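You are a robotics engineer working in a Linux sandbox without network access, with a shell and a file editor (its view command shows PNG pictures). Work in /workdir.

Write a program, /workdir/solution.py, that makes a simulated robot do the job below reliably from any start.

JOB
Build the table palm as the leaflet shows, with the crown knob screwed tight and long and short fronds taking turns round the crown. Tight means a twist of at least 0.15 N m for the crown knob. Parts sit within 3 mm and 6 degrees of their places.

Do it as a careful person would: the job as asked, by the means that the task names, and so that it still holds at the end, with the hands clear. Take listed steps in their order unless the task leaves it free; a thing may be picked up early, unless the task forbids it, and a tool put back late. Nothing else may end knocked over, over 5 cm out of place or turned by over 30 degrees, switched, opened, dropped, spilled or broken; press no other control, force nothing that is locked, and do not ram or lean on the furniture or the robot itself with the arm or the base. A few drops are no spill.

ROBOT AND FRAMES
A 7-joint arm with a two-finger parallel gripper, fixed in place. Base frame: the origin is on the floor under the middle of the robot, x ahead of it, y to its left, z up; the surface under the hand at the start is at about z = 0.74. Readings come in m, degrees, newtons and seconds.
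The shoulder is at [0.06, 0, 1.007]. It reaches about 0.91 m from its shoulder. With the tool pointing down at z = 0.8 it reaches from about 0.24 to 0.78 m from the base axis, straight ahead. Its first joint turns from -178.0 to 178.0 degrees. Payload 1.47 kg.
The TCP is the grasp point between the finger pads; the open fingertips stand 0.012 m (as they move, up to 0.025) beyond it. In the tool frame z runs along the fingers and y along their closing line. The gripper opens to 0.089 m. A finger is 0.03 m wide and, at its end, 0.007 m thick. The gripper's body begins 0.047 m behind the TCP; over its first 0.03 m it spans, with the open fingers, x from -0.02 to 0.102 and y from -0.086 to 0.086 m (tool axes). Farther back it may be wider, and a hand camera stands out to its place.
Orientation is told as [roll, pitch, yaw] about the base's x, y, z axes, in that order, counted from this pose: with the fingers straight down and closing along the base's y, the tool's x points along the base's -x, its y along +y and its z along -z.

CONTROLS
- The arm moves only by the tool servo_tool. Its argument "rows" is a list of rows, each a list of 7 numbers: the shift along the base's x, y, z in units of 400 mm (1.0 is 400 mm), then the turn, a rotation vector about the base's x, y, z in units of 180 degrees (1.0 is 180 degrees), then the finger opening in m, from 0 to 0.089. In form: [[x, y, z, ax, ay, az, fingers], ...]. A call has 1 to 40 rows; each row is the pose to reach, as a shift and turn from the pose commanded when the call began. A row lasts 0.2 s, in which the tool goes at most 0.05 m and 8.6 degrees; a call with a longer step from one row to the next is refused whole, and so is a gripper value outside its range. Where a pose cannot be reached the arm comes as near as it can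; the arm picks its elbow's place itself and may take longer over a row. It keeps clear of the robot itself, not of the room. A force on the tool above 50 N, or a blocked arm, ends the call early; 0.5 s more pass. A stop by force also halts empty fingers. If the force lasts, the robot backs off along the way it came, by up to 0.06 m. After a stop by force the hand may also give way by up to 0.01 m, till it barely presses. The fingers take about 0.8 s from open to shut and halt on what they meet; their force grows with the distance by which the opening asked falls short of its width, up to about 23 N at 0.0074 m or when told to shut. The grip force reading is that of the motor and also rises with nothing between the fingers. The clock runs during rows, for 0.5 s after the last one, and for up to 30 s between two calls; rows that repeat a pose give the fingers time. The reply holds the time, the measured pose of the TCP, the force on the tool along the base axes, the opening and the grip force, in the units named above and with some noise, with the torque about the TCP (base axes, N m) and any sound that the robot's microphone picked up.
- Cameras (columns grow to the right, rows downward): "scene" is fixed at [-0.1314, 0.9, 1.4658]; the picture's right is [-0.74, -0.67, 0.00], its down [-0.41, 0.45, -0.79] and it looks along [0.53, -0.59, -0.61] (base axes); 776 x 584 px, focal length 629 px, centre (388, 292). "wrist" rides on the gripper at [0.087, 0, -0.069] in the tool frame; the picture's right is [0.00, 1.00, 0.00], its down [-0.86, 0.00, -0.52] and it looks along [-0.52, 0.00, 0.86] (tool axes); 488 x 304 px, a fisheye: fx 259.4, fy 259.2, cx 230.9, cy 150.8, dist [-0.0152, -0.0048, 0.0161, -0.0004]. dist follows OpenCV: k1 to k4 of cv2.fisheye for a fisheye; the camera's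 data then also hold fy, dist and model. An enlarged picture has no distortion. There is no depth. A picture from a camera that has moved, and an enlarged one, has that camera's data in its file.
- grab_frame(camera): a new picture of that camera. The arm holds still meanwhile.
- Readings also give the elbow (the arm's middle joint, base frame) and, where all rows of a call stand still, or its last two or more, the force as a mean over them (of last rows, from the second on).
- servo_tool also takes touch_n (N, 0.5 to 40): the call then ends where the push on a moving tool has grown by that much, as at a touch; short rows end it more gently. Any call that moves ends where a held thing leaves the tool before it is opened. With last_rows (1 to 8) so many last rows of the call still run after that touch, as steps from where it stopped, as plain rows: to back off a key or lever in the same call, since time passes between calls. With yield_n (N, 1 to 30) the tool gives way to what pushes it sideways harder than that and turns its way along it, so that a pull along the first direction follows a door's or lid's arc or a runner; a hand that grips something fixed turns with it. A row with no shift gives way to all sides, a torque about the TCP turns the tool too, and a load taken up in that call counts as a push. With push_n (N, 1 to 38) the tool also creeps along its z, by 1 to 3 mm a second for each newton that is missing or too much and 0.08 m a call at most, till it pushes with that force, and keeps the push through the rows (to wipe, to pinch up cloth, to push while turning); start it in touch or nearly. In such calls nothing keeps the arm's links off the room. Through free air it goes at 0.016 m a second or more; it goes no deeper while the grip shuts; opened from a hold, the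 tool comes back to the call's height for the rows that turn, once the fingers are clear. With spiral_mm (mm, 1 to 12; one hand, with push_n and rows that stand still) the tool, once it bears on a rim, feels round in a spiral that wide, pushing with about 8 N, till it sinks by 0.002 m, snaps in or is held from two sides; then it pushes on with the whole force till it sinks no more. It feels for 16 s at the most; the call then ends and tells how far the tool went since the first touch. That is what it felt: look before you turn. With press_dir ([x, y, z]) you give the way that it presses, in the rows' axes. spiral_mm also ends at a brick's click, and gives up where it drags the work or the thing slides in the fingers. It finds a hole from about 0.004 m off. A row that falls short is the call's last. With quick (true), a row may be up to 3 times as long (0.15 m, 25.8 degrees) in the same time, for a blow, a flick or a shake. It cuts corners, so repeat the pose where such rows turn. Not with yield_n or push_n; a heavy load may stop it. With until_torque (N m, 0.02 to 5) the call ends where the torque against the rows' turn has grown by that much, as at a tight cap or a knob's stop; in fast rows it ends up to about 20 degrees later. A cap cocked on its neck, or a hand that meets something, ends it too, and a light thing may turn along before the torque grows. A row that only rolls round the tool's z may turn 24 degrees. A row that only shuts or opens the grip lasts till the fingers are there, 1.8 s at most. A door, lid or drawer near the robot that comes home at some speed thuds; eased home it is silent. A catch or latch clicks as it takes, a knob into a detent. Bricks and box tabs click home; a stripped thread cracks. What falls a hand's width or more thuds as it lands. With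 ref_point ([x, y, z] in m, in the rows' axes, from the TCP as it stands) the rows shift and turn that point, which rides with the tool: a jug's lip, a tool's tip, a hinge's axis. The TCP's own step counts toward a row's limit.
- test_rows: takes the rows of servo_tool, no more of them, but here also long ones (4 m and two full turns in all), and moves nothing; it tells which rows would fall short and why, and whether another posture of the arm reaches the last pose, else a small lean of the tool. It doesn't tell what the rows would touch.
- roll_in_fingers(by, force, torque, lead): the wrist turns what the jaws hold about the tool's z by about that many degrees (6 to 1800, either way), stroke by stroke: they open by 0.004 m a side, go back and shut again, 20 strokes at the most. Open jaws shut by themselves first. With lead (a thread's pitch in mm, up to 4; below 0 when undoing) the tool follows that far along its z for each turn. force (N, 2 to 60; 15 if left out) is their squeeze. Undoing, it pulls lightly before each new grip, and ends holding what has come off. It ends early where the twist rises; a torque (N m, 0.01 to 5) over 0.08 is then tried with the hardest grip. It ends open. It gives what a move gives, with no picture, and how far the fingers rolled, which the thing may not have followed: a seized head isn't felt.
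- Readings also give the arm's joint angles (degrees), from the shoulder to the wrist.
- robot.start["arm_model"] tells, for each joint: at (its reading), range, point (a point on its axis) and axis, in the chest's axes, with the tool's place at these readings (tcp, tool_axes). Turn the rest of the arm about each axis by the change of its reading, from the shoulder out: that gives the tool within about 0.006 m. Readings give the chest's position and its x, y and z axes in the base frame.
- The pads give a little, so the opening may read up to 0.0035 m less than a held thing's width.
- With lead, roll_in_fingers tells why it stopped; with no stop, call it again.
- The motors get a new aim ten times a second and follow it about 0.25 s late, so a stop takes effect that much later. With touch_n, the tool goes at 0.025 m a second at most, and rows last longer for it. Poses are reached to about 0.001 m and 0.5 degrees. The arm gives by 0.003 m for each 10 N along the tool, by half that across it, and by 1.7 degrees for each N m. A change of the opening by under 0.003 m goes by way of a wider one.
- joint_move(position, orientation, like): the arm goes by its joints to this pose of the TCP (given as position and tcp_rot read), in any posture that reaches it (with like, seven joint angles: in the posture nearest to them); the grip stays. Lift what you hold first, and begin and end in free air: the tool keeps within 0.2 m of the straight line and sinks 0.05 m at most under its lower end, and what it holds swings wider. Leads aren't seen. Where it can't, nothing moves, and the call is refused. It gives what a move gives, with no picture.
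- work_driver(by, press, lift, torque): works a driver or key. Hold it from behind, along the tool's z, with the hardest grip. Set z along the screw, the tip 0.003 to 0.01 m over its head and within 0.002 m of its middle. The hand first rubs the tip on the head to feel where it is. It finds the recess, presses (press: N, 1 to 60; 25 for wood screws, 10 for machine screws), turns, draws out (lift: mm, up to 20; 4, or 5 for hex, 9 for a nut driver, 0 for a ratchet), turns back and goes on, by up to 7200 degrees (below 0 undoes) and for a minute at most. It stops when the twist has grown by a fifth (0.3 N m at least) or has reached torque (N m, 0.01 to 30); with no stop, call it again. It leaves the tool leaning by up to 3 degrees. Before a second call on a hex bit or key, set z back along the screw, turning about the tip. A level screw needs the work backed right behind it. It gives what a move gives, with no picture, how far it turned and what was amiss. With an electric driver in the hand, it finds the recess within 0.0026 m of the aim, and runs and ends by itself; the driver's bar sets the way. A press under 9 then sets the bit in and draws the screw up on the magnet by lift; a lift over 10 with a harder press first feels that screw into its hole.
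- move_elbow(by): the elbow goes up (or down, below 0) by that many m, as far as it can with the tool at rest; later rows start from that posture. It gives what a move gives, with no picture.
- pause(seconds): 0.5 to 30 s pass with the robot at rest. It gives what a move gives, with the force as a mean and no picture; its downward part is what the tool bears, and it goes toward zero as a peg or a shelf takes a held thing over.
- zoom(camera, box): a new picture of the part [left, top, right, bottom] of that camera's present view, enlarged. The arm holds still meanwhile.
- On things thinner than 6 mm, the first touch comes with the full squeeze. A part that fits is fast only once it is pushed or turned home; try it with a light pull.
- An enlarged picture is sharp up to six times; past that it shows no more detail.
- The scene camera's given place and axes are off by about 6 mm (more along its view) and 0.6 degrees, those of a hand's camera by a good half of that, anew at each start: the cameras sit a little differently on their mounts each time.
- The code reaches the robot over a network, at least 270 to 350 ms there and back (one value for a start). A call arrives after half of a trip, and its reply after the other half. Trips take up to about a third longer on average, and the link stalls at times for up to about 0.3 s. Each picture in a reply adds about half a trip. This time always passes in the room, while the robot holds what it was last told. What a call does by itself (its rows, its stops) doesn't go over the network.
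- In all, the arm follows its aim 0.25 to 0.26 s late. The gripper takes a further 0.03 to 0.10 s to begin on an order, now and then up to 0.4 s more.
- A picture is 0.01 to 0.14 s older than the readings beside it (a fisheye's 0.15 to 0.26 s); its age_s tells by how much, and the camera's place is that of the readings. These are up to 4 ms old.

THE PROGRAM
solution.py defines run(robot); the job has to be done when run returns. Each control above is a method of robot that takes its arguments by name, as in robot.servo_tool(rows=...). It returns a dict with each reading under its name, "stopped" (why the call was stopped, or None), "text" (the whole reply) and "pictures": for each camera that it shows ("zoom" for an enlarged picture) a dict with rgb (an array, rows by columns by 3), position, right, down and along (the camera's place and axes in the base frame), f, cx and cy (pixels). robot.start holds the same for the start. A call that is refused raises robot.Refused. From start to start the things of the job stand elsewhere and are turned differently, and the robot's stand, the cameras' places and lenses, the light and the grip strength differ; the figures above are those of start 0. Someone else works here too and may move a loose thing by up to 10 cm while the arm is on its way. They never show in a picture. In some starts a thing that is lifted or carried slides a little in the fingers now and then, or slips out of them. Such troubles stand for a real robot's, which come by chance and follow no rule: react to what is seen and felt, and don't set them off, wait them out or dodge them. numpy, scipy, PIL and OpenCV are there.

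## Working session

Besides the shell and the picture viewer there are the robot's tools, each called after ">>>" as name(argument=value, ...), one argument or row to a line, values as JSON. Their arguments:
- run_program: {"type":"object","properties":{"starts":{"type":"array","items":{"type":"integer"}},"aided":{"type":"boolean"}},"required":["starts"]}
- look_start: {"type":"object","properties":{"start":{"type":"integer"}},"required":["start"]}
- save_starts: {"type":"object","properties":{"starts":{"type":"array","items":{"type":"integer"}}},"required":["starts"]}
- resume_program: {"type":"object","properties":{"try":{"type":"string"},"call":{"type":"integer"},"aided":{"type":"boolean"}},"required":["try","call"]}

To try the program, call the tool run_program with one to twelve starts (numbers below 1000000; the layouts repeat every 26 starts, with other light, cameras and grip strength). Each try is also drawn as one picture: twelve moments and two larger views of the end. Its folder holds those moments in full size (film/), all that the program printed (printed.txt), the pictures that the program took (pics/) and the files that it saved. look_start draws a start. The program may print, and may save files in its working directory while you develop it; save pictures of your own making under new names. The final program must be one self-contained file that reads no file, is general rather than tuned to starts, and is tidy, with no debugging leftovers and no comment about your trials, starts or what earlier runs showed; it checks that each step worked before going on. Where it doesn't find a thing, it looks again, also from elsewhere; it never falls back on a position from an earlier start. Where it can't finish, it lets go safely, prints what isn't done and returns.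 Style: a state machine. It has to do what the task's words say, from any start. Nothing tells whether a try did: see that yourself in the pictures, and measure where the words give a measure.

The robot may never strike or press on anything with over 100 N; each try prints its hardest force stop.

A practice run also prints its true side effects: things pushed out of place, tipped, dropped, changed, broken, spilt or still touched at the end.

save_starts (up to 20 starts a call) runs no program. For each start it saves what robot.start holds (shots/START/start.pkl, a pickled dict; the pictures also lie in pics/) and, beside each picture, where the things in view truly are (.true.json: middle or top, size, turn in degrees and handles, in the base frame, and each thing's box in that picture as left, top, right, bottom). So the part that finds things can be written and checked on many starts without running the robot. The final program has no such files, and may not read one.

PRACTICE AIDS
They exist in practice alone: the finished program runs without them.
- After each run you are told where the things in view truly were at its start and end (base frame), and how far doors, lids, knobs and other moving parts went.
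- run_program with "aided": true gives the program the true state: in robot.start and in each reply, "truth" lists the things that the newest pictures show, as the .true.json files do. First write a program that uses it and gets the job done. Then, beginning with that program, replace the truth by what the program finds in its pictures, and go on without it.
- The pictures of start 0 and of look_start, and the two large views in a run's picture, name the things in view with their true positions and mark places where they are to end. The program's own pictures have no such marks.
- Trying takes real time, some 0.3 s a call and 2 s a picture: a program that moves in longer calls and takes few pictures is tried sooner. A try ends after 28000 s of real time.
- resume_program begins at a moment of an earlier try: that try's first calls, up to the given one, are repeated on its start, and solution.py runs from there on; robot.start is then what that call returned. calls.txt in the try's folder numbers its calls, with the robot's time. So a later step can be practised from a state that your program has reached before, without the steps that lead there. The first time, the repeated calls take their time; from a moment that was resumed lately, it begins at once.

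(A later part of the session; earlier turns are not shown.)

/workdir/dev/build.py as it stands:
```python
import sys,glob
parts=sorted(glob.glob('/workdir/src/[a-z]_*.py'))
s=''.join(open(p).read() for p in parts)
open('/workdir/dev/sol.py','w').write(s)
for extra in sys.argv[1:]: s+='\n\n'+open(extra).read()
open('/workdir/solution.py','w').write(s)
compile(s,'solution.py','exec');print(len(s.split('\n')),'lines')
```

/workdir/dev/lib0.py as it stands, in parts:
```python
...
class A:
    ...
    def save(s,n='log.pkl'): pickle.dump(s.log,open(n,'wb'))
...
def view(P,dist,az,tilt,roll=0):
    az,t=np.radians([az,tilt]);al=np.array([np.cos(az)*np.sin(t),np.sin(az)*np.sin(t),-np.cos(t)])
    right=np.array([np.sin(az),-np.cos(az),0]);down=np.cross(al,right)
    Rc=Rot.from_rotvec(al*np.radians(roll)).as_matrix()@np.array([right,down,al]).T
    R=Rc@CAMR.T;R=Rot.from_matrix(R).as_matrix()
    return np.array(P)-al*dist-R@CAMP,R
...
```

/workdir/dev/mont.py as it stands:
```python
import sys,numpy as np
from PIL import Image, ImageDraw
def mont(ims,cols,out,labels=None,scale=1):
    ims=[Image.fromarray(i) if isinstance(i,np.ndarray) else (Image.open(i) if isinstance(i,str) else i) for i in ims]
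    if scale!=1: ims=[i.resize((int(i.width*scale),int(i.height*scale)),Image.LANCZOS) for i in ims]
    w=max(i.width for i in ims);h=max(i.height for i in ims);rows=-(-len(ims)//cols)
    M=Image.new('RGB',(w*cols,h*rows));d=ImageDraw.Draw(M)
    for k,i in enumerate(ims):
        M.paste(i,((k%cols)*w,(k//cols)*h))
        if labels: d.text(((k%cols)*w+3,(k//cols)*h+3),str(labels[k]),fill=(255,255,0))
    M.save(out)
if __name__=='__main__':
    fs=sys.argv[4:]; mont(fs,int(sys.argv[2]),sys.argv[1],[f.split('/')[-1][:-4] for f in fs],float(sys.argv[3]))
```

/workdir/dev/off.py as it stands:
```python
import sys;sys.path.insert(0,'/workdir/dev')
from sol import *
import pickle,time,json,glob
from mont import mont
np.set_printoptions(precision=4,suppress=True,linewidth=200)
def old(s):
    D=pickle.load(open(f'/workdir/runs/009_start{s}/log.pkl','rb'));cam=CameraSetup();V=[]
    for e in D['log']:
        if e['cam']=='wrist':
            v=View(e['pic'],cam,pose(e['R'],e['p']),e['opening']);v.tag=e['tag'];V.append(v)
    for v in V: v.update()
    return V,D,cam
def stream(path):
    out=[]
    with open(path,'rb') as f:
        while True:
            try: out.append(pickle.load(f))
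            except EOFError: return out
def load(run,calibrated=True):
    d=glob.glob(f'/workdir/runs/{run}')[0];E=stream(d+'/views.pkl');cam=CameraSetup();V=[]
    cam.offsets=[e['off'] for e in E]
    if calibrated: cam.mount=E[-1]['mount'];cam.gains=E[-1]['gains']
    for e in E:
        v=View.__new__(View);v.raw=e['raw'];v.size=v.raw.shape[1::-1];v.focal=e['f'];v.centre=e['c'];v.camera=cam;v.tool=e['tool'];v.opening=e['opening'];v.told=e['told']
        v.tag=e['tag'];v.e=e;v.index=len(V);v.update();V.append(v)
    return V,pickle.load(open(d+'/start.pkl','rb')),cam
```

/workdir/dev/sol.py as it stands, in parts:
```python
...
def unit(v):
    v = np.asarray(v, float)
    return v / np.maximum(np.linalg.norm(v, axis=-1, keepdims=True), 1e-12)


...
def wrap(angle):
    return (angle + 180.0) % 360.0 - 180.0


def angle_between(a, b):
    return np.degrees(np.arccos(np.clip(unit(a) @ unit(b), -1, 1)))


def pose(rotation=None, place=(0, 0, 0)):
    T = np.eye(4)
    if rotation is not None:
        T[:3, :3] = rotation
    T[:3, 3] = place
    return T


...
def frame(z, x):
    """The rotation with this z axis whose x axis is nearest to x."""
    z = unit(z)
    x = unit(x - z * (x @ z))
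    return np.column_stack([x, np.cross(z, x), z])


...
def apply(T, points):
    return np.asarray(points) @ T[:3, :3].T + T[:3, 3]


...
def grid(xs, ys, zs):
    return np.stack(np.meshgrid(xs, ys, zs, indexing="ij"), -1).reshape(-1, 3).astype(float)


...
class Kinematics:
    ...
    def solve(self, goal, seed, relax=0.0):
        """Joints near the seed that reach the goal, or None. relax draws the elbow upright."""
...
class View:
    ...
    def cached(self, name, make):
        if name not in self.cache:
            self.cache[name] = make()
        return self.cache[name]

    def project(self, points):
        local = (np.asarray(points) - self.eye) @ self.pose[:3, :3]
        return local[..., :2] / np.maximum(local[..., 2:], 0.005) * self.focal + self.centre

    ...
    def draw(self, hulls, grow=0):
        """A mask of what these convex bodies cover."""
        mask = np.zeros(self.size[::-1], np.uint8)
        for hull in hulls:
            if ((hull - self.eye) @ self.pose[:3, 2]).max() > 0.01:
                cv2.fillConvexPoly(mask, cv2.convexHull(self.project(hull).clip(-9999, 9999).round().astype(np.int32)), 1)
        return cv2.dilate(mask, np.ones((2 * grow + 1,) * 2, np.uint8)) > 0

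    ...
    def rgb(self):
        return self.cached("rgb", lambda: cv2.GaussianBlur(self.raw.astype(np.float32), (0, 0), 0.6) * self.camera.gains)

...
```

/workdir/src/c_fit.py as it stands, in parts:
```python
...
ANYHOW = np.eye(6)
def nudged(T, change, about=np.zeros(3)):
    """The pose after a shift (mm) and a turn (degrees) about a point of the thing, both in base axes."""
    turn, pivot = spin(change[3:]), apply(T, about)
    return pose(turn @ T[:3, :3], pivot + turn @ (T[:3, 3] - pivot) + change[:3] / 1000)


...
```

```bash
cd /workdir/dev; python -c "
from off import *
V,st,cam=load('011_start0');W=[v for v in V if v.tag in('long frond 12','short frond 9')]
V,st,cam=load('011_start9');W+=[v for v in V if v.tag in('long frond 12','short frond 9')]
mont([v.raw for v in W[:20]],5,'../pics/a.png',[f'{v.index} {v.tag}' for v in W],scale=0.62)"
```

```text
(no output)
```

View /workdir/pics/a.png

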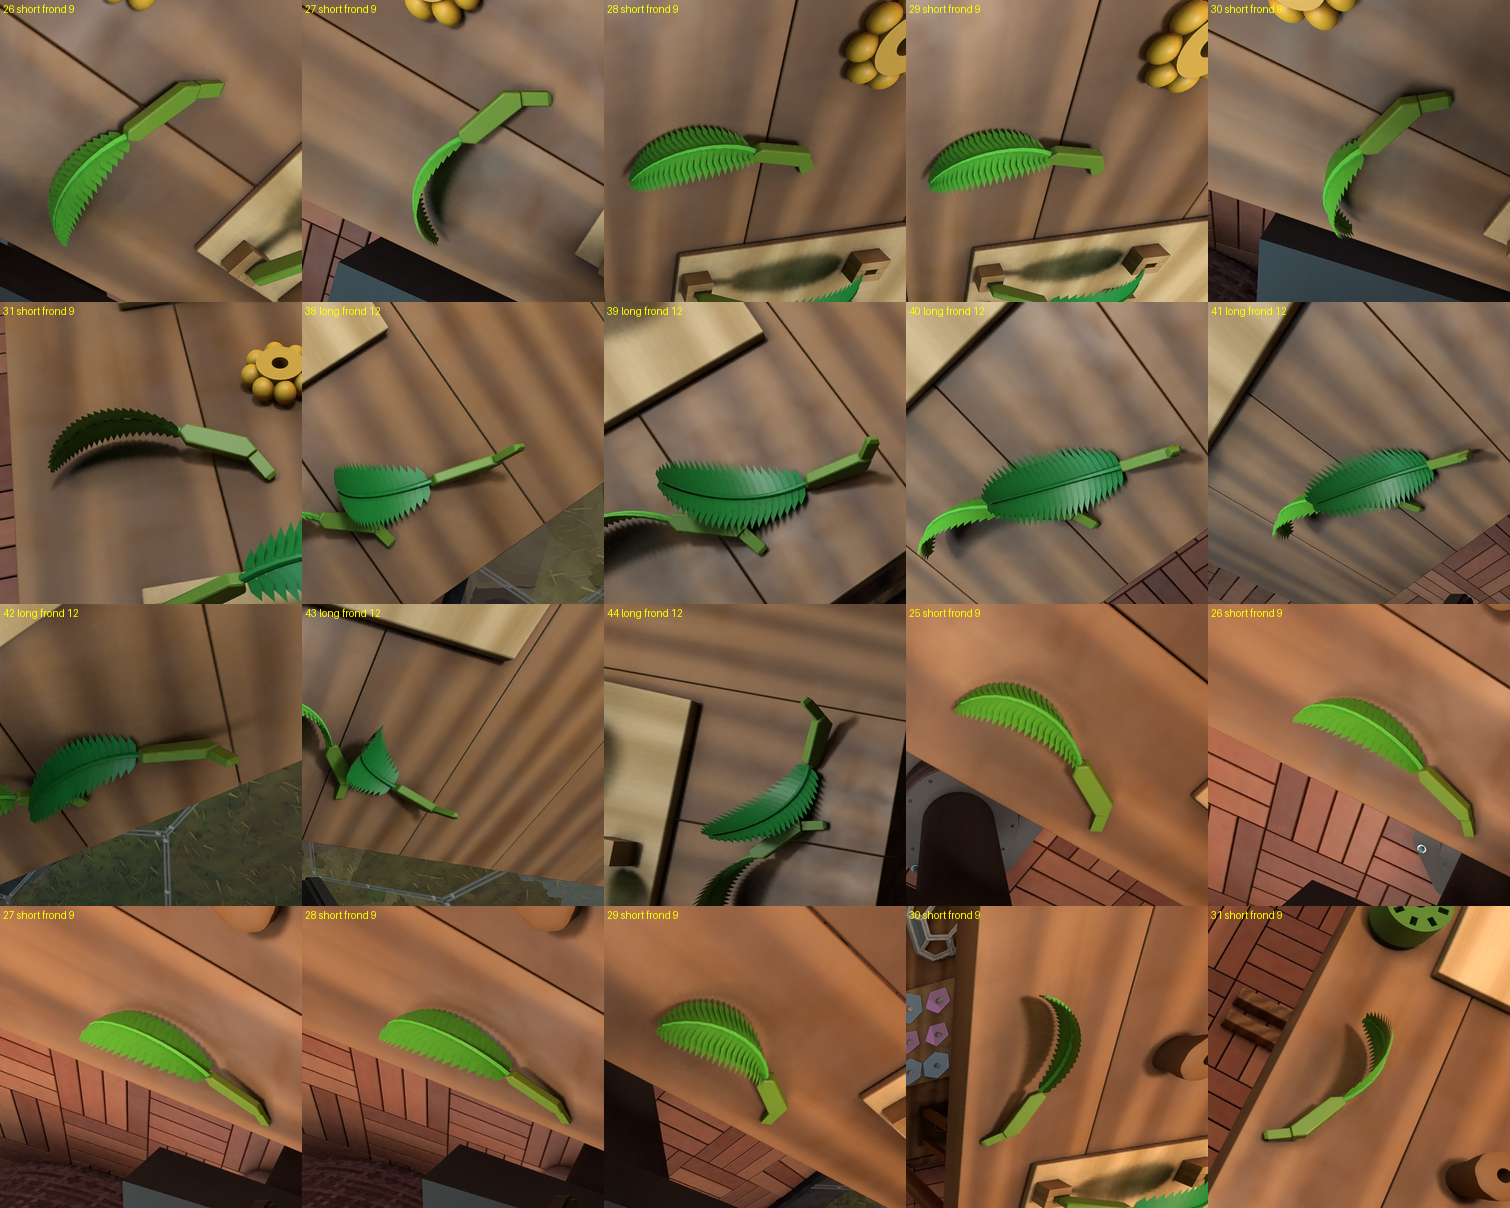

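```bash
cd /workdir/dev; python -c "
import numpy as np
for k in ('long','short'): print(np.load(f'fr_{k}_24.npy')[:35].round(2).tolist())
from off import *
for s in (0,1,2,3,4,5,6,8,9,10,11,12):
    st=pickle.load(open(f'../runs/011_start{s}/start.pkl','rb'));T=st['truth'];T=T['things'] if isinstance(T,dict) else T
    print(s,[(t['name'][0],t['tilt'],t['centre'][2]) for t in T if 'frond' in t['name'] and not (t['tilt']==3 and t['centre'][2]>.772)])
V,st,cam=load('011_start0')
ims=[V[i].raw for i in (27,31,39,42)];mont(ims,2,'../pics/a.png',scale=1.5)
"
```

```text
[10.1, 35.58, 24.81, 34.96, 29.37, 28.98, 31.14, 12.75, 20.58, 32.42, 28.07, 69.8, 53.75, 102.4, 38.69, 122.54, 16.97, 18.68, -2.42, -6.57, -0.09, -0.6, -0.16, -2.33, 6.75, 2.52, -1.4, 12.04, 3.03, 0.49, 3.04, 0.73, 10.14, 0.2, 4.83]
[8.92, 27.25, 32.71, 26.45, 38.78, 21.16, 40.2, 8.31, 24.73, 24.96, 36.14, 35.65, 69.87, 76.69, 86.03, 100.03, 69.36, 16.11, -3.16, -6.46, -0.1, -0.26, -0.04, -0.41, 6.96, 2.87, -0.04, 12.52, 3.45, -1.16, 1.8, 0.18, 15.52, 1.74, 4.25]
0 [('s', 70, 0.75), ('l', 160, 0.768), ('s', 74, 0.752)]
1 [('l', 13, 0.757), ('l', 13, 0.757)]
2 [('l', 162, 0.768), ('s', 76, 0.754), ('l', 9, 0.761)]
3 [('s', 67, 0.749)]
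4 [('s', 82, 0.757), ('l', 13, 0.757), ('s', 67, 0.749)]
5 [('l', 9, 0.761), ('l', 9, 0.761), ('l', 9, 0.761)]
6 [('l', 9, 0.761), ('s', 67, 0.749), ('s', 67, 0.749), ('l', 9, 0.761), ('l', 160, 0.768)]
8 [('l', 13, 0.757), ('l', 13, 0.757), ('s', 67, 0.749)]
9 [('s', 70, 0.75), ('l', 2, 0.769), ('l', 160, 0.768)]
10 [('l', 162, 0.768), ('s', 56, 0.742), ('l', 13, 0.757)]
11 [('l', 13, 0.757), ('l', 9, 0.761), ('s', 67, 0.749), ('l', 13, 0.757), ('s', 70, 0.75), ('l', 9, 0.761)]
12 [('l', 13, 0.757), ('l', 13, 0.757), ('s', 70, 0.75)]
```

View /workdir/pics/a.png

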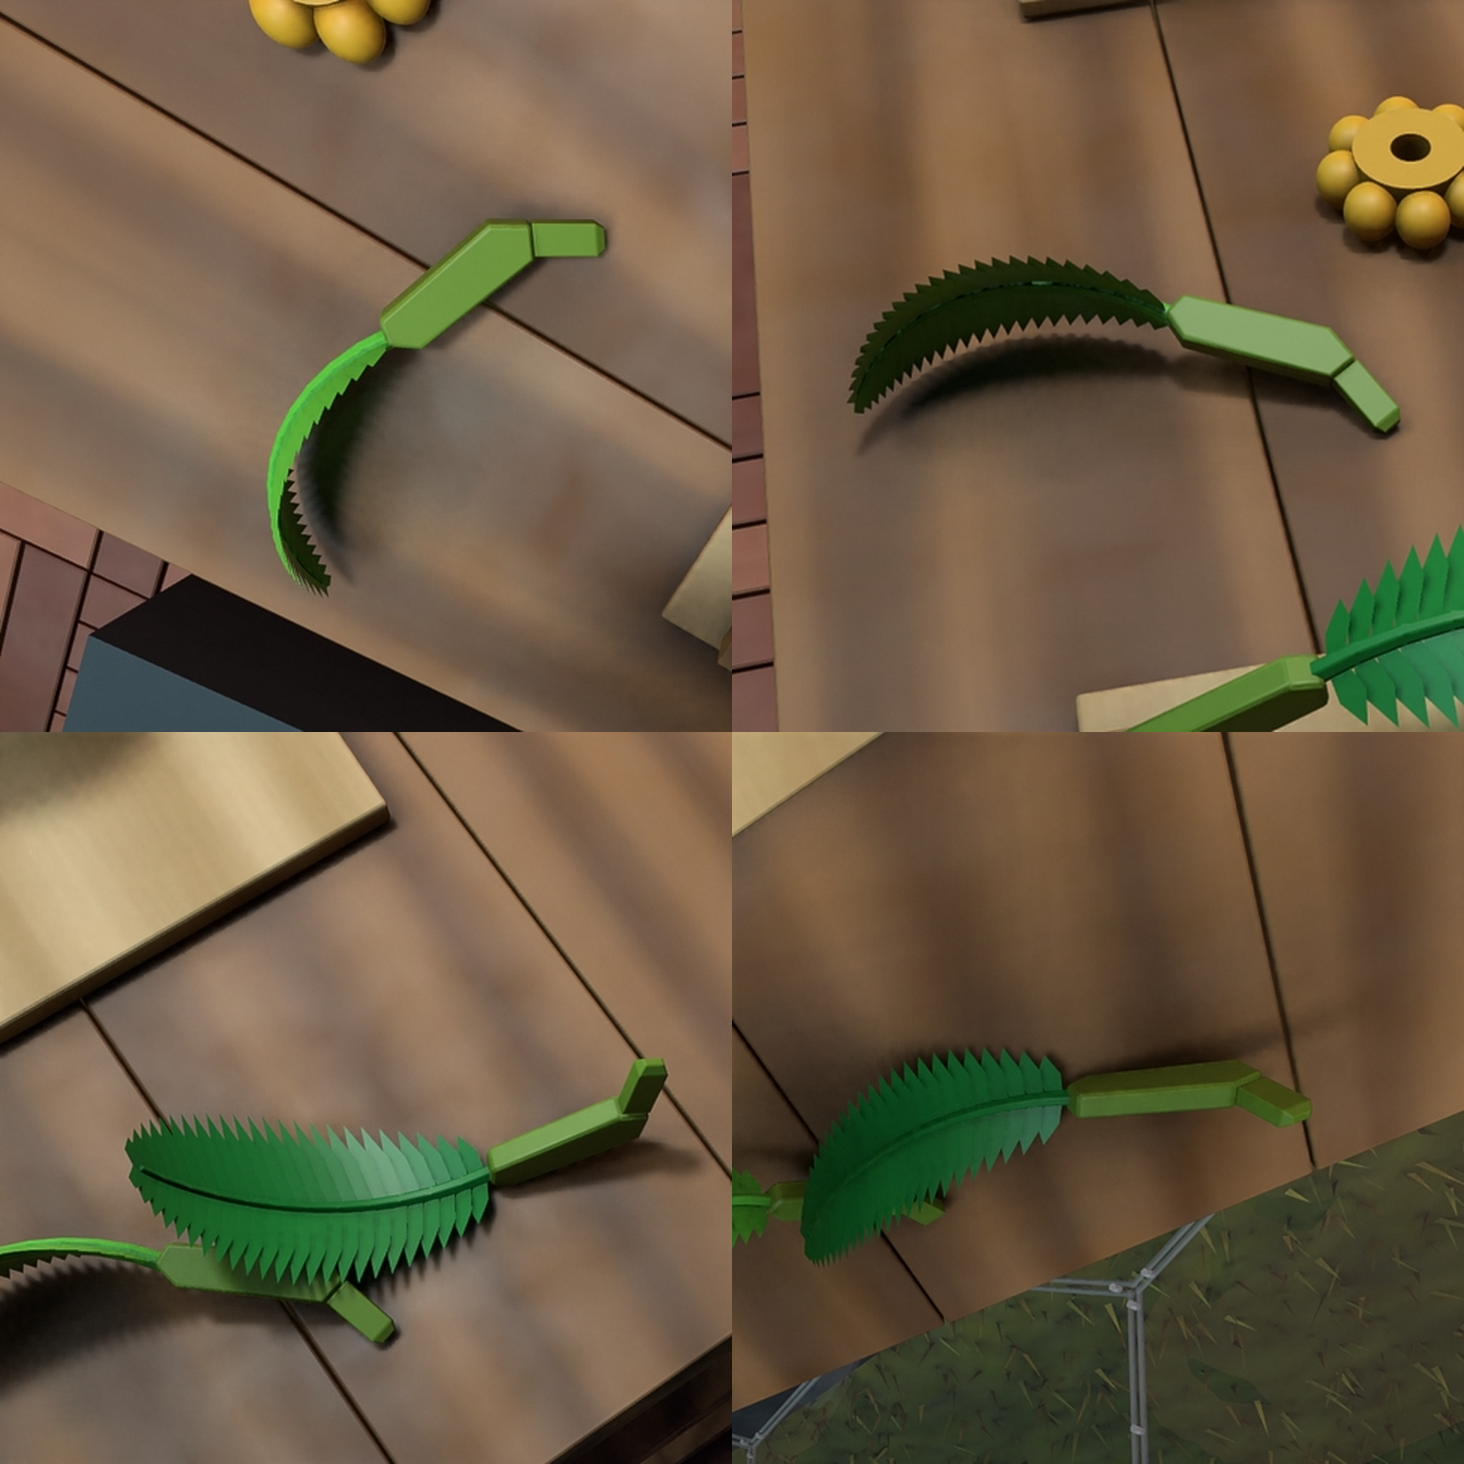

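```bash
cd /workdir; git mv 2>/dev/null; mv src/e_arm.py src/h_arm.py; cat >> src/c_fit.py <<'E'


class Shape:
    """A thing as convex pieces, in its own frame."""

    def __init__(self, pieces):
        self.pieces = pieces
        self.points = np.vstack(pieces)
        self.ends = np.cumsum([len(piece) for piece in pieces])[:-1]
        self.middle = (self.points.min(0) + self.points.max(0)) / 2

    def bodies(self, T):
        return np.split(apply(T, self.points), self.ends)


class Window:
    """The part of a view round a thing, in cells of a given size, with what is seen of the thing there."""

    def __init__(self, view, shape, T, cell, image, open_to_view):
        self.view, self.shape = view, shape
        self.scale = min(np.linalg.norm(apply(T, shape.middle) - view.eye) / view.focal / cell, 1.0)
        pixels = view.project(apply(T, shape.points)).clip(0, view.size)
        self.corner = pixels.min(0) - 6 / self.scale
        self.size = tuple((np.ptp(pixels, axis=0) * self.scale).astype(int) + 13)
        self.seen, self.care = self.cut(image), self.cut(open_to_view) > 0.8

    def cut(self, image):
        warp = np.column_stack([np.eye(2), -self.corner]) * self.scale
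        return cv2.warpAffine(cv2.GaussianBlur(image, (0, 0), 0.3 / self.scale), warp, self.size)

    def render(self, T):
        canvas = np.zeros((4 * self.size[1], 4 * self.size[0]), np.uint8)
        cells = (self.view.project(apply(T, self.shape.points)) - self.corner) * self.scale
        for piece in np.split((64 * cells + 24).clip(-1e5, 1e5).round().astype(np.int32), self.shape.ends):
            cv2.fillConvexPoly(canvas, cv2.convexHull(piece), 255, cv2.LINE_8, 4)
        return cv2.resize(canvas, self.size, interpolation=cv2.INTER_AREA) / np.float32(255)

    def watch(self, T):
        """Limits the comparison to the thing's outline at this pose and a band round it."""
        self.band = self.care & (cv2.dilate(self.render(T), np.ones((7, 7), np.uint8)) > 0.1)

    def misses(self, T):
        return cv2.GaussianBlur((self.render(T) - self.seen) * self.band, (0, 0), 0.8)[self.band]


def fit_outline(views, shape, T, freedom, cells, image, covers=(), stiffness=0.02, about=None):
    """Moves a thing till its outline matches an image of each view, in ever finer cells.

    Returns its pose, the overlap (0 to 1) of outline and image, and how many whole views of it there are.
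    """
    about = shape.middle if about is None else about
    lever = np.linalg.norm(np.ptp(shape.points, axis=0)) / 3
    masks = [np.float32(view.free * ~view.draw(covers, 1)) for view in views]
    start, change, windows = T, np.zeros(len(freedom)), []
    for cell in cells:
        steps = 0.4 * cell * np.abs(freedom) @ np.repeat([1000, np.degrees(1 / lever)], 3)
        windows = [Window(view, shape, T, cell, image(view), mask) for view, mask in zip(views, masks)]

        def misses(x):
            moved = nudged(start, x @ freedom, about)
            return np.concatenate([window.misses(moved) for window in windows])

        for _ in range(5):
            for window in windows:
                window.watch(T)
            if sum(window.band.sum() for window in windows) < 20:
                return T, 0.0, 0.0
            miss = misses(change)
            J = np.column_stack([(misses(change + step) - misses(change - step)) / 2 for step in np.diag(steps)]) / steps
            weight = 1 / (1 + (miss / 0.5) ** 2)
            step = -np.linalg.solve(J.T @ (J * weight[:, None]) + np.diag(stiffness + 0.02 / steps ** 2),
                                    J.T @ (weight * miss) + stiffness * change)
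            size = np.abs(step / steps).max()
            change = change + step * min(1.3, 6 / max(size, 1e-9))
            T = nudged(start, change @ freedom, about)
            if size < 0.2:
                break
    common = either = sights = 0.0
    for window in windows:
        window.watch(T)
        drawn = window.render(T)
        common += np.minimum(drawn, window.seen)[window.band].sum()
        either += np.maximum(drawn, window.seen)[window.band].sum()
        sights += drawn[window.band].sum() / max(drawn.sum(), 1)
    return T, common / max(either, 1), sights
E
cat > dev/fm.py <<'E'
from off import *
from scipy.spatial import ConvexHull
def greenness(view):
    def make():
        a, b = view.tint
        green = np.minimum(np.minimum(a + 0.45 * b - 0.22, 2 * a - 0.02), b + 0.05)
        return np.clip(0.5 + green / 0.24, 0, 1)
    return view.cached("green", make)
def frond_shape(p,N=24):
    stalk=p[:8].reshape(4,2);rib=p[8:16].reshape(4,2);widths=p[16:21];sweep,droop,belly,mid,lag,th=p[21:27]
    profile=np.vstack([[[-4,0],[4,0]],stalk])
    pieces=[np.array([[x,y,z] for x,z in profile for y in (-th,th)]),
            np.array([[x*a,y*b,z] for a,b,z in ((4,2.5,0),(4,2.5,-15.5),(2.8,1.3,-18)) for x in(-1,1) for y in (-1,1)])]
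    u=np.linspace(0,1,N)[:,None];rib=np.insert(rib,1,0,axis=1)
    spine=np.hstack([(1-u)**3,3*u*(1-u)**2,3*u*u*(1-u),u**3])@rib
    along=unit(np.gradient(spine,axis=0,edge_order=2));up=np.cross(along,Y)
    w=np.polynomial.chebyshev.chebval(2*u-1,widths)
    half=along*(belly+p[27]*u)
    for side in (Y,-Y):
        reach=w*(side+sweep/20*along-droop/20*up)+p[28]*along-p[29]*up
        m=spine+mid/20*reach-lag*w/20*along+p[30]*up*w/20
        pieces+=list(np.stack([spine-p[31]*along,m-half,spine+reach,m+half,spine+p[31]*along],1))
    line=np.vstack([[np.insert(stalk[1],1,0)/2+np.insert(stalk[2],1,0)/2],spine[2::3]]);r=np.linspace(2.0,0.6,len(line))[:,None]
    upp=np.vstack([up[:1],up[2::3]])
    ring=np.stack([line+r*d for d in (upp,-upp,Y,-Y)],1)
    pieces+=[np.vstack(ring[i:i+2]) for i in range(len(line)-1)]
    return Shape([q/1000 for q in pieces])
def start_params(kind):
    x=np.load(f'/workdir/dev/fr_{kind}_24.npy');bz=x[9:17].reshape(4,2);u0=x[34]/100
    u=np.linspace(0,1,24)[:,None];B=lambda u:np.hstack([(1-u)**3,3*u*(1-u)**2,3*u*u*(1-u),u**3])
    rib=np.linalg.lstsq(B(u),B(u0+(1-u0)*u)@bz,rcond=None)[0]
    return np.r_[x[1:7],-4,x[0]+1,rib.ravel(),x[17:22],x[24],x[25],x[28],12,0,3.9,x[29],x[23],x[26],0,2.5]
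def rests(shape):
    H=ConvexHull(shape.points);out=[]
    return H
E
cat > dev/t4.py <<'E'
from fm import *
P={k:start_params(k) for k in('long','short')};S={k:frond_shape(P[k]) for k in P}
inst=[]
for s in (0,1,2,3,4,5,6,8,9,10,11,12):
    V,st,cam=load(f'011_start{s}');T=st['truth'];T=T['things'] if isinstance(T,dict) else T
    for i,t in enumerate(T):
        vs=[v for v in V if v.tag==f"{t['name']} {i}"]
        if 'frond' not in t['name'] or len(vs)<2: continue
        k=t['name'].split()[0];sh=S[k];tl=t['tilt'];best=None
        opts=[(0,tl),(0,-tl),(tl,0),(-tl,0),(tl*.7,-tl*.7),(-tl*.7,-tl*.7)] if tl<20 else [(180,180-tl),(180,tl-180)] if tl>140 else [(r*g,p) for g in (1,-1) for p in (0,30,-30) for r in [np.degrees(np.arccos(np.cos(np.radians(tl))/np.cos(np.radians(p))))]]
        t0=time.time();c=[]
        for r,p in opts:
            R=Rotation.from_euler('xyz',[r,p,t['yaw']],degrees=True).as_matrix();T0=pose(R,np.array(t['centre'])-R@sh.middle)
            c.append(fit_outline(vs[:3],sh,T0,ANYHOW,(0.004,),greenness))
        T1=max(c,key=lambda x:x[1])[0];t1=time.time()
        T1,q,n=fit_outline(vs,sh,T1,ANYHOW,(0.002,0.001),greenness)
        e=Rotation.from_matrix(T1[:3,:3]).as_euler('xyz',degrees=True)
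        print(s,i,k,len(vs),'true',t['yaw'],tl,'fit',e.round(1),round(angle_between(T1[:3,2],Z),1),((apply(T1,sh.middle)-t['centre'])*1000).round(1),'low',(apply(T1,sh.points)[:,2].min()*1000).round(1),round(q,2),round(n,1),round(time.time()-t1,1),flush=True)
        inst.append(dict(s=s,i=i,kind=k,T=T1,q=q,truth=t,ids=[v.index for v in vs]))
pickle.dump(inst,open('inst.pkl','wb'))
E
python dev/build.py; cd dev; python t4.py
```

```text
911 lines
0 8 long 3 true -2.0 3 fit [ 2.6  5.  -2.6] 5.7 [ 1.1  0.6 -1.6] low 748.0 0.9 3.0 0.3
0 9 short 6 true -153.0 70 fit [  67.3   11.5 -155.8] 67.8 [ 0.1 -0.3 -0.4] low 739.4 0.92 6.0 0.4
0 11 short 3 true -2.0 3 fit [ 0.2  1.4 -2.4] 1.4 [ 2.3 -0.4  2.1] low 749.8 0.86 3.0 0.3
0 12 long 7 true 157.0 160 fit [-173.8  -19.1  157.7] 159.9 [-0.6 -0.4  1.2] low 740.7 0.87 7.0 0.6
0 13 short 7 true -167.0 74 fit [  71.3    6.2 -168.8] 71.4 [-0.1 -0.3 -0.7] low 739.5 0.85 7.0 0.8
1 8 long 3 true 165.0 13 fit [  0.8  13.7 165.4] 13.7 [-0.8 -0.5 -1.9] low 739.1 0.87 3.0 0.3
1 10 long 3 true 1.0 3 fit [-0.9  4.9  0.3] 5.0 [ 0.8 -0.  -1.7] low 747.8 0.9 3.0 0.3
1 12 long 3 true -13.0 13 fit [  0.9  14.1 -13.1] 14.1 [ 0.1 -0.3 -1.9] low 739.6 0.89 3.0 0.2
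1 13 short 3 true 1.0 3 fit [-0.8  1.7  0.3] 1.9 [ 1.  -0.7  0.3] low 748.2 0.92 3.0 0.2
2 8 long 3 true 0.0 3 fit [-1.9  5.2  0.4] 5.5 [ 0.7 -0.8 -1.6] low 748.2 0.9 3.0 0.3
2 9 short 3 true 0.0 3 fit [0.3 1.6 0.4] 1.6 [1.1 0.6 0. ] low 747.9 0.92 3.0 0.2
2 12 long 3 true -17.0 162 fit [170.  -15.9 -17.1] 161.3 [ 0.9 -0.2  1.8] low 740.7 0.92 3.0 0.2
2 13 short 3 true 149.0 76 fit [ 73.9  10.2 146.2] 74.2 [-0.2  0.1  0. ] low 741.1 0.89 3.0 0.2
2 14 long 3 true 92.0 9 fit [ 1.3 10.  92. ] 10.1 [ 0.1  0.8 -1.7] low 739.2 0.91 3.0 0.4
3 8 long 2 true 4.0 3 fit [-0.4  5.1  4.3] 5.1 [ 0.3 -0.5 -0.9] low 748.9 0.91 2.0 0.3
3 9 short 2 true 130.0 67 fit [ 64.1  14.8 128. ] 65.0 [-0.5  0.4 -0.2] low 739.2 0.95 2.0 0.2
3 13 short 3 true 4.0 3 fit [-0.7  1.6  4.1] 1.7 [ 0.7 -0.9  0.3] low 748.2 0.93 3.0 0.2
4 8 long 3 true 0.0 3 fit [-0.6  4.7 -0.1] 4.7 [ 0.9 -0.8 -1.7] low 747.6 0.9 3.0 0.3
4 11 short 3 true -46.0 82 fit [ 81.6   0.5 -48.3] 81.7 [ 1.1 -0.3  0.2] low 740.7 0.88 3.0 0.3
4 12 long 3 true -37.0 13 fit [  0.3  13.9 -37. ] 13.9 [ 1.3 -0.5 -1.8] low 739.4 0.92 3.0 0.2
4 13 short 3 true 0.0 3 fit [-0.7  1.6 -0.3] 1.8 [ 1.7 -0.7  0. ] low 747.9 0.92 3.0 0.2
4 15 short 3 true 170.0 67 fit [ 64.8  14.4 167.7] 65.6 [-1.1  0.2  0.3] low 739.8 0.92 3.0 0.3
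5 10 long 3 true 7.0 3 fit [3.2 4.9 6.4] 5.8 [ 0.8  0.5 -1.4] low 748.0 0.89 3.0 0.3
5 12 long 3 true 46.0 9 fit [-0.3 10.3 46. ] 10.3 [ 0.1 -0.5 -2.5] low 738.8 0.91 3.0 0.2
5 13 short 3 true 7.0 3 fit [-0.7  1.5  6.4] 1.7 [ 0.5  0.  -0. ] low 747.8 0.92 3.0 0.2
5 14 long 3 true 38.0 9 fit [ 0.7 10.  37. ] 10.1 [ 0.4  0.  -1.9] low 739.2 0.9 3.0 0.2
6 8 long 3 true 14.0 9 fit [-1.1 11.3 14.1] 11.3 [ 0.7 -0.  -2.5] low 739.8 0.88 3.0 0.3
6 9 short 3 true -116.0 67 fit [  63.    16.  -118.3] 64.1 [-0.4 -0.4 -0.7] low 739.0 0.9 3.0 0.3
6 10 long 3 true 2.0 3 fit [1.2 5.1 1.4] 5.3 [ 1.   1.2 -1.6] low 748.1 0.9 3.0 0.4
6 11 short 2 true -33.0 67 fit [ 62.8  17.1 -36.3] 64.1 [ 0.3 -0.5 -1.1] low 739.4 0.87 2.0 0.2
6 12 long 3 true 166.0 9 fit [ -2.3  10.4 166.4] 10.6 [-0.4  1.  -1.5] low 739.8 0.89 3.0 0.2
6 13 short 2 true 2.0 3 fit [0.5 1.7 2. ] 1.8 [ 1.5  0.2 -0.3] low 747.6 0.92 2.0 0.1
6 14 long 3 true 66.0 160 fit [-173.1  -19.2   65.2] 159.6 [0.6 0.5 0.9] low 740.4 0.92 3.0 0.3
8 8 long 3 true 0.0 3 fit [-0.9  4.7 -0.1] 4.8 [ 0.4 -0.5 -1.8] low 747.5 0.91 3.0 0.4
8 10 long 2 true 33.0 13 fit [ 2.3 14.7 33.2] 14.8 [ 0.3  0.8 -1.7] low 740.3 0.92 2.0 0.2
8 12 long 3 true 179.0 13 fit [  0.3  13.8 179. ] 13.8 [-0.2 -0.5 -2.1] low 739.1 0.9 3.0 0.3
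8 13 short 3 true 0.0 3 fit [-1.3  1.5 -0.5] 1.9 [ 1.3 -0.5 -0.1] low 747.7 0.93 3.0 0.4
8 15 short 3 true -109.0 67 fit [  62.1   15.7 -111.1] 63.2 [ 0.2 -1.6  0.4] low 739.3 0.87 3.0 0.3
9 8 long 3 true -4.0 3 fit [-1.   4.2 -4.1] 4.4 [ 0.7 -0.8 -1.3] low 747.5 0.91 3.0 0.2
9 9 short 7 true 118.0 70 fit [ 68.2  10.9 115.6] 68.6 [0.  0.7 0.1] low 740.0 0.93 7.0 0.4
9 12 long 6 true 151.0 2 fit [ -1.6   3.2 151.4] 3.5 [-0.8  0.2 -2.1] low 739.6 0.89 6.0 0.5
9 13 short 3 true -4.0 3 fit [ 1.1  1.6 -3.6] 1.9 [ 1.2  0.6 -0.2] low 747.7 0.91 3.0 0.2
9 14 long 3 true -49.0 160 fit [-173.6  -19.1  -49.3] 159.8 [ 0.3 -0.4  1.5] low 740.9 0.93 3.0 0.2
10 8 long 3 true 0.0 3 fit [ 7.4  6.2 -0.6] 9.6 [ 0.5  1.  -1.8] low 749.2 0.85 3.0 0.3
10 9 short 3 true 0.0 3 fit [ 0.2  1.6 -0.1] 1.6 [ 1.2 -0.3  0.3] low 748.1 0.93 3.0 0.3
10 12 long 3 true -58.0 162 fit [169.7 -15.6 -57.4] 161.3 [ 0.5 -0.4  1.6] low 740.4 0.93 3.0 0.2
10 13 short 3 true 54.0 56 fit [49.6 20.7 51.6] 52.7 [ 0.1  0.4 -1.3] low 727.4 0.92 3.0 0.4
10 14 long 3 true -155.0 13 fit [   0.    13.9 -154.8] 13.9 [-0.3 -0.4 -1.5] low 739.7 0.9 3.0 0.3
11 8 long 3 true 89.0 13 fit [ 2.  14.  89.5] 14.1 [-0.1  0.2 -1.5] low 739.8 0.91 3.0 0.2
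11 9 short 3 true 0.0 3 fit [-0.7  1.4 -0.4] 1.6 [ 1.  -0.8  0.4] low 748.1 0.93 3.0 0.3
11 10 long 3 true 54.0 9 fit [ 1.3 10.  53.6] 10.1 [ 0.6 -0.1 -1.5] low 739.4 0.91 3.0 0.4
11 11 short 3 true -76.0 67 fit [ 62.7  17.2 -79.3] 64.0 [-0.2 -1.7 -1.4] low 739.2 0.88 3.0 0.3
11 12 long 3 true 97.0 13 fit [-0.8 13.5 97.3] 13.5 [ 1.   0.4 -2. ] low 738.8 0.89 3.0 0.3
11 13 short 3 true -140.0 70 fit [  67.1   11.1 -141.7] 67.6 [-0.7 -1.7  0.8] low 740.1 0.9 3.0 0.2
11 14 long 3 true 47.0 9 fit [-0.5 10.2 46.6] 10.3 [ 1.3  0.1 -1.3] low 739.9 0.92 3.0 0.3
12 8 long 2 true 72.0 13 fit [ 3.5 14.1 71.6] 14.6 [-0.7  0.4 -1.7] low 739.8 0.93 2.0 0.2
12 10 long 2 true 0.0 3 fit [ 2.5  5.4 -0.6] 5.9 [ 0.6 -0.1 -0.3] low 749.7 0.9 2.0 0.2
12 12 long 3 true 30.0 13 fit [ 1.  13.6 29.5] 13.7 [-0.2 -0.2 -1.4] low 739.6 0.9 3.0 0.4
12 13 short 3 true 0.0 3 fit [-0.8  1.6 -0.4] 1.8 [ 0.8 -0.5  0. ] low 747.9 0.92 3.0 0.2
12 15 short 3 true 20.0 70 fit [69.   9.9 17.9] 69.3 [-0.1  0.7  0.4] low 740.0 0.93 3.0 0.3
```

```bash
cd /workdir/dev; cat > t5.py <<'E'
from fm import *
kind=sys.argv[1];N=int(sys.argv[2]) if len(sys.argv)>2 else 24
I=[e for e in pickle.load(open('inst.pkl','rb')) if e['kind']==kind and e['q']>0.895]
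I.sort(key=lambda e:-len(e['ids'])-e['q']);hold=[e for e in I if e['truth']['tilt']==3 and e['truth']['centre'][2]>.772];I=[e for e in I if not any(e is h for h in hold)][:9]+hold[:4]
for e in I:
    V=load(f"011_start{e['s']}")[0];e['V']=[V[i] for i in e['ids']][:6];e['held']=any(e is h for h in hold)
try: p=np.load(f'shape_{kind}_{N}.npy');cells=[0.0007]*4+[0.0004]*4
except: p=start_params(kind);cells=[0.002]*4+[0.001]*6+[0.0005]*5
p0=p.copy();size=np.array(I[0]['truth']['size'])*1000
for cell in cells:
    sh=frond_shape(p,N);h=cell*400;shapes=[(frond_shape(p+h*e,N),frond_shape(p-h*e,N)) for e in np.eye(len(p))]
    H=np.eye(len(p))*1.0;g=0.3*(p-p0);keep=[];tot=0
    for e in I:
        cov=[apply(e['T'],grid((-.013,.013),(-.013,.013),(-.018,0.001)))] if e['held'] else []
        W=[Window(v,sh,e['T'],cell,greenness(v),np.float32(v.free*~v.draw(cov,1))) for v in e['V']]
        for w in W:w.watch(e['T'])
        def res(s,T):
            for w in W:w.shape=s
            t=e['truth'];eu=Rotation.from_matrix(T[:3,:3]).as_euler('xyz',degrees=True);k=2.5*0.001/cell
            return np.concatenate([w.misses(T) for w in W]+[k*np.r_[0.5*(apply(T,s.middle)-t['centre'])*1000,wrap(eu[2]-t['yaw']),angle_between(T[:3,2],Z)-t['tilt'],np.ptp(s.points,axis=0)*1000-size]])
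        r=res(sh,e['T']);Js=np.column_stack([(res(a,e['T'])-res(b,e['T']))/(2*h) for a,b in shapes])
        Jp=np.column_stack([(res(sh,nudged(e['T'],h*d,sh.middle))-res(sh,nudged(e['T'],-h*d,sh.middle)))/(2*h) for d in np.eye(6)])
        w=1/(1+(r/0.5)**2);w[-8:]=1;A=np.linalg.inv(Jp.T@(Jp*w[:,None])+0.3*np.eye(6));B=Jp.T@(Js*w[:,None]);gp=Jp.T@(w*r)
        H+=Js.T@(Js*w[:,None])-B.T@A@B;g+=Js.T@(w*r)-B.T@A@gp;keep.append((A,B,gp));tot+=(r**2).sum();e['r']=r[-8:]/(2.5*0.001/cell);e['W']=W
    dp=-np.linalg.solve(H,g);sc=min(1.3,3/np.abs(dp).max())
    for e,(A,B,gp) in zip(I,keep): e['T']=nudged(e['T'],-sc*A@(gp+B@dp),sh.middle)
    p=p+sc*dp;print(cell,round(tot),np.abs(dp).max().round(2),flush=True)
np.save(f'shape_{kind}_{N}.npy',p);print(p.round(1).tolist())
A=pickle.load(open('inst.pkl','rb'))
for a in A:
    for e in I:
        if (a['s'],a['i'])==(e['s'],e['i']):a['T']=e['T']
pickle.dump(A,open(f'inst_{kind}.pkl','wb'))
print(np.mean([e['r'] for e in I],0).round(2),np.std([e['r'] for e in I],0).round(2))
ims=[]
for e in I[:3]+I[-2:]:
    for w in e['W'][:3]:
        w.shape=sh;ims.append((np.dstack([w.render(e['T']),w.seen,w.band*0.3])*255).astype(np.uint8))
mont(ims,5,f'../pics/fit_{kind}.png')
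E
(python t5.py long > l.txt &  python t5.py short > s.txt; wait); cat l.txt s.txt
```

```text
0.002 806 0.92
0.002 459 0.45
0.002 431 0.42
0.002 423 0.31
0.001 3290 0.62
0.001 2901 0.34
0.001 2838 0.27
0.001 2805 0.54
0.001 2806 0.3
0.001 2793 0.61
0.0005 20187 0.38
0.0005 19512 0.38
0.0005 19322 0.37
0.0005 19291 0.54
0.0005 19192 0.44
[35.5, 23.1, 35.1, 29.3, 28.6, 30.5, -4.2, 10.0, 37.9, 31.6, 72.2, 52.5, 107.0, 36.8, 123.1, 15.1, 19.4, -2.5, -6.7, -0.1, -0.3, 7.7, 4.9, 2.3, 13.0, 2.0, 3.5, 2.8, -2.8, -2.3, -1.2, 3.7]
[ 0.32 -0.11 -0.15 -0.1   0.4   0.6  -0.25 -0.14] [0.19 0.25 0.15 0.28 0.22 0.   0.   0.  ]
0.002 886 1.94
0.002 287 0.7
0.002 254 0.27
0.002 245 0.14
0.001 1438 0.38
0.001 1230 0.37
0.001 1202 0.26
0.001 1202 0.16
0.001 1187 0.39
0.001 1193 0.37
0.0005 7184 0.17
0.0005 6893 0.19
0.0005 6862 0.13
0.0005 6851 0.16
0.0005 6813 0.11
[25.8, 31.2, 26.0, 39.3, 18.7, 40.4, -3.8, 10.8, 23.9, 40.8, 35.8, 73.9, 76.0, 88.4, 97.2, 72.8, 16.4, -3.0, -6.6, 0.0, -0.2, 5.4, 3.8, 2.4, 15.6, -0.4, 3.3, -0.8, 0.0, -0.1, 0.2, 2.1]
[ 0.06 -0.07  0.08  0.09 -0.01  0.25 -0.   -0.03] [0.29 0.3  0.18 0.27 0.64 0.   0.   0.  ]
```

```bash
cd /workdir; python dev/mont.py pics/a.png 1 1 pics/fit_long.png pics/fit_short.png; python -c "
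from PIL import Image
i=Image.open('/workdir/pics/a.png');print(i.size);i.thumbnail((1600,1600));i.save('/workdir/pics/a.png')"
```

```text
(1695, 1920)
```

View /workdir/pics/a.png

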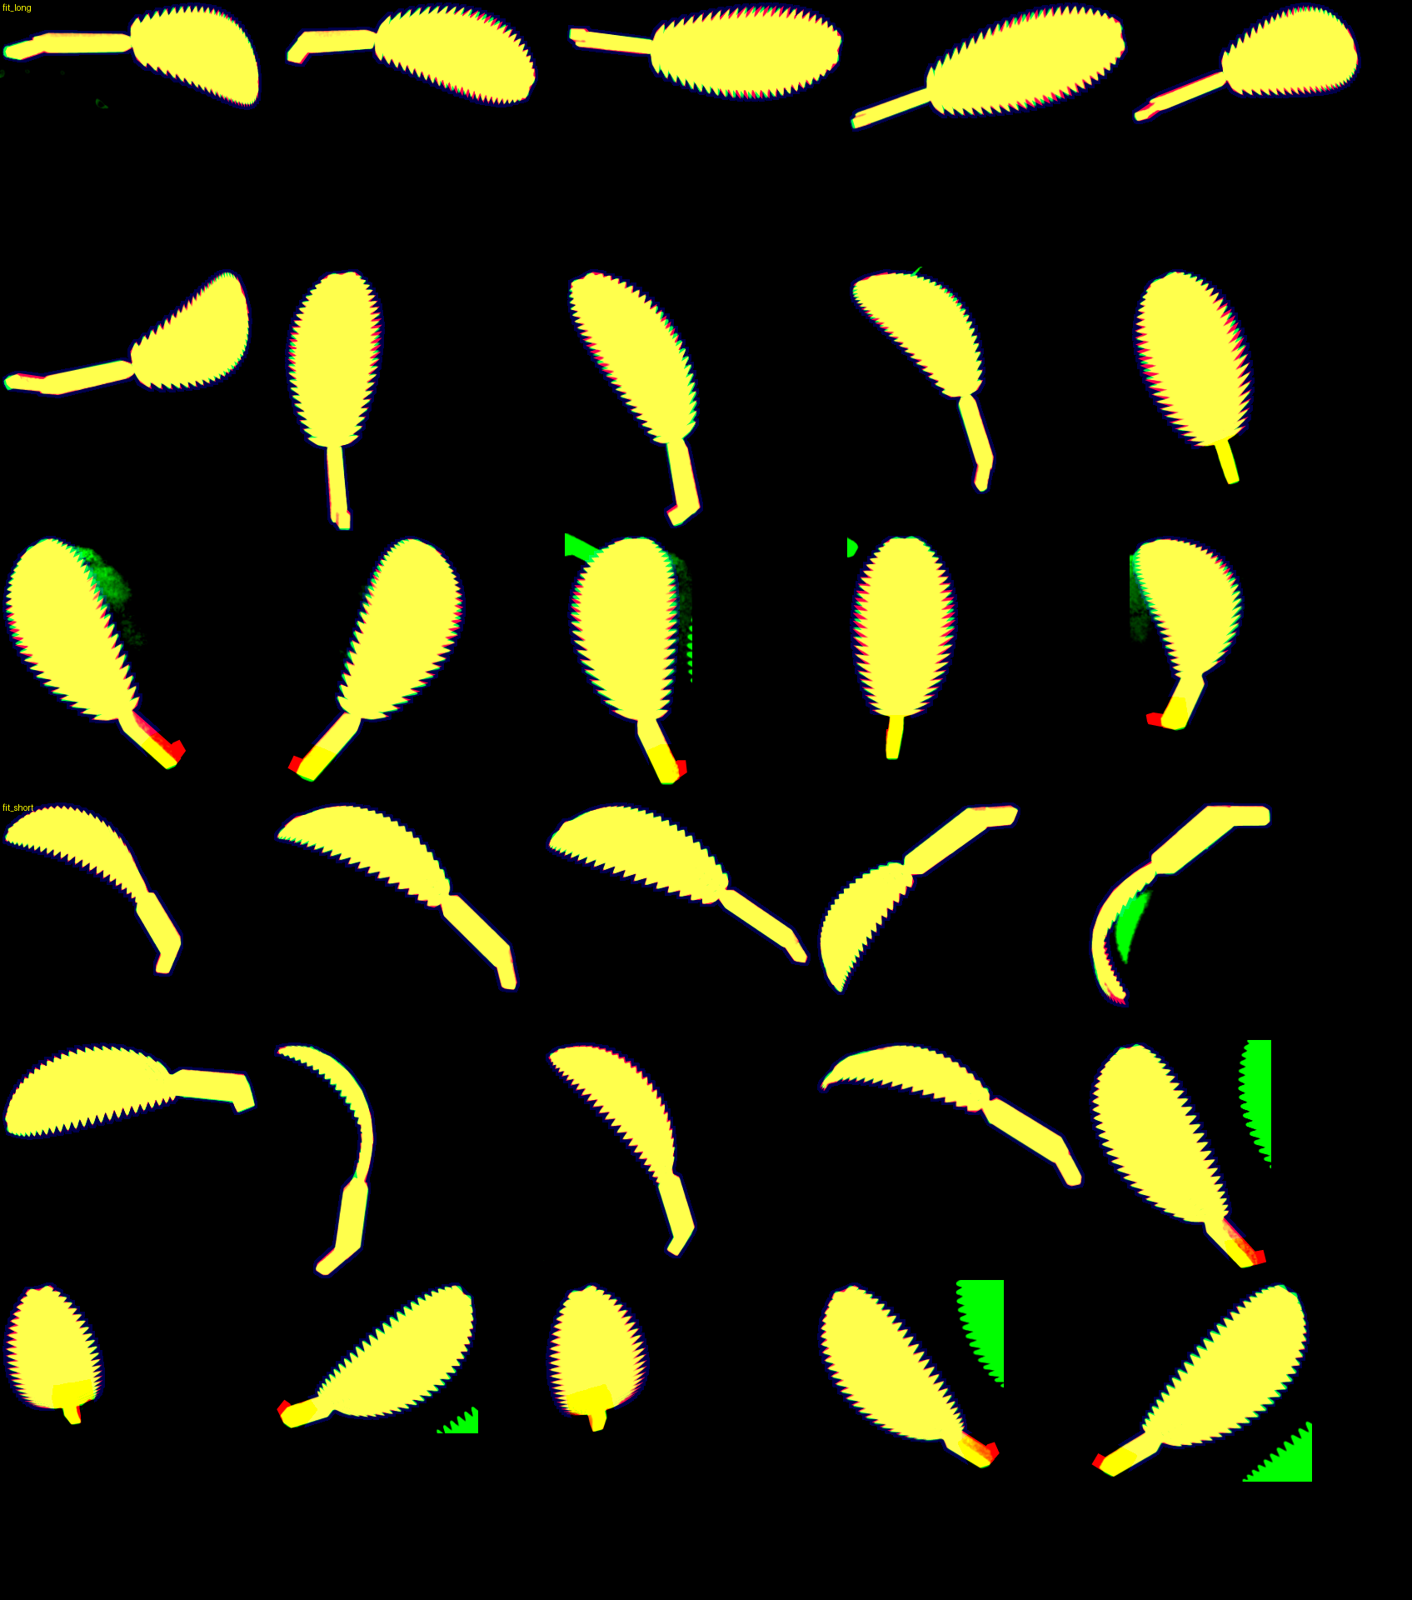

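```bash
cd /workdir/dev; cat > t6.py <<'E'
from fm import *
S={k:frond_shape(np.load(f'shape_{k}_24.npy')) for k in('long','short')}
for k in S:
    p=np.load(f'shape_{k}_24.npy');u=np.linspace(0,1,24)[:,None];sp=np.hstack([(1-u)**3,3*u*(1-u)**2,3*u*u*(1-u),u**3])@p[8:16].reshape(4,2)
    d=np.diff(sp,axis=0);print(np.linalg.norm(d,axis=1).round(1),np.degrees(np.arctan2(d[:,1],d[:,0])).round())
rng=np.random.default_rng(0);D=[];cache={}
for k in S:
  for e in pickle.load(open(f'inst_{k}.pkl','rb')):
    if e['kind']!=k: continue
    V=load(f"011_start{e['s']}")[0];held=e['truth']['tilt']==3 and e['truth']['centre'][2]>.772
    T=fit_outline([V[i] for i in e['ids']],S[k],e['T'],ANYHOW,(0.001,),greenness)[0]
    for i in e['ids']:
        v=V[i];B=S[k].bodies(T);m=v.draw(B).astype(np.uint8);st=v.draw(B[:1]).astype(np.uint8);K=lambda n:np.ones((n,n),np.uint8)
        bl=v.draw(B[2:]).astype(np.uint8)
        cov=v.draw([apply(T,grid((-.013,.013),(-.013,.013),(-.018,0.001)))]) if held else np.zeros_like(m,bool)
        ok=(v.free>0)&~cov;F=np.dstack([*v.tint,np.log(v.rgb[...,1]+6)])
        alone=len(e['ids'])>0 and not held and not(e['s']==0 and e['i']>11)
        for lab,mask,n in ((1,(cv2.erode(st,K(5))>0)&(bl==0),300),(2 if k=='long' else 3,cv2.erode(bl,K(9))>0,500),(0,(cv2.dilate(m,K(35))>0)&(cv2.dilate(m,K(9))==0)&alone,1500)):
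            f=F[mask&ok]
            if len(f): D.append(np.c_[f[rng.integers(len(f),size=n)],np.full(n,lab)])
D=np.vstack(D);np.save('pix.npy',D)
ims=[]
for lo,hi in((0,3.5),(3.5,4.1),(4.1,4.7),(4.7,9)):
    d=D[(D[:,2]>=lo)&(D[:,2]<hi)];im=np.zeros((500,450,3),np.float32)
    for lab,c in((0,(1,0,0)),(1,(0,0,1)),(2,(0,1,0)),(3,(0.6,0.6,0.6))):
        h=np.histogram2d(d[d[:,3]==lab,1],d[d[:,3]==lab,0],bins=(125,112),range=((-0.5,2),(-0.75,1.5)))[0];h=cv2.resize(np.log1p(h)/4,(450,500),interpolation=0)
        im+=h[::-1,:,None]*c
    im[:,150]=.4;im[400]=.4;im[::100,::5]=.5;im[::5,50::100]=.5;ims.append((im.clip(0,1)*255).astype(np.uint8))
mont(ims,4,'../pics/a.png',['G<27','27-54','54-104','>104'])
E
python t6.py
```

```text
[5.1 5.  4.8 4.6 4.5 4.4 4.3 4.3 4.2 4.1 4.1 4.1 4.  4.  3.9 3.9 3.9 3.8 3.8 3.7 3.7 3.6 3.6] [ 29.  25.  21.  17.  13.   9.   5.   0.  -4.  -7. -11. -15. -19. -22. -26. -29. -32. -35. -39. -42. -45. -48. -52.]
[4.5 4.5 4.4 4.3 4.3 4.3 4.2 4.2 4.1 4.1 4.  4.  3.9 3.9 3.8 3.7 3.7 3.6 3.5 3.5 3.4 3.4 3.4] [ 68.  63.  59.  54.  50.  46.  42.  38.  34.  30.  26.  22.  18.  14.  10.   6.   1.  -4.  -9. -15. -20. -27. -33.]
```

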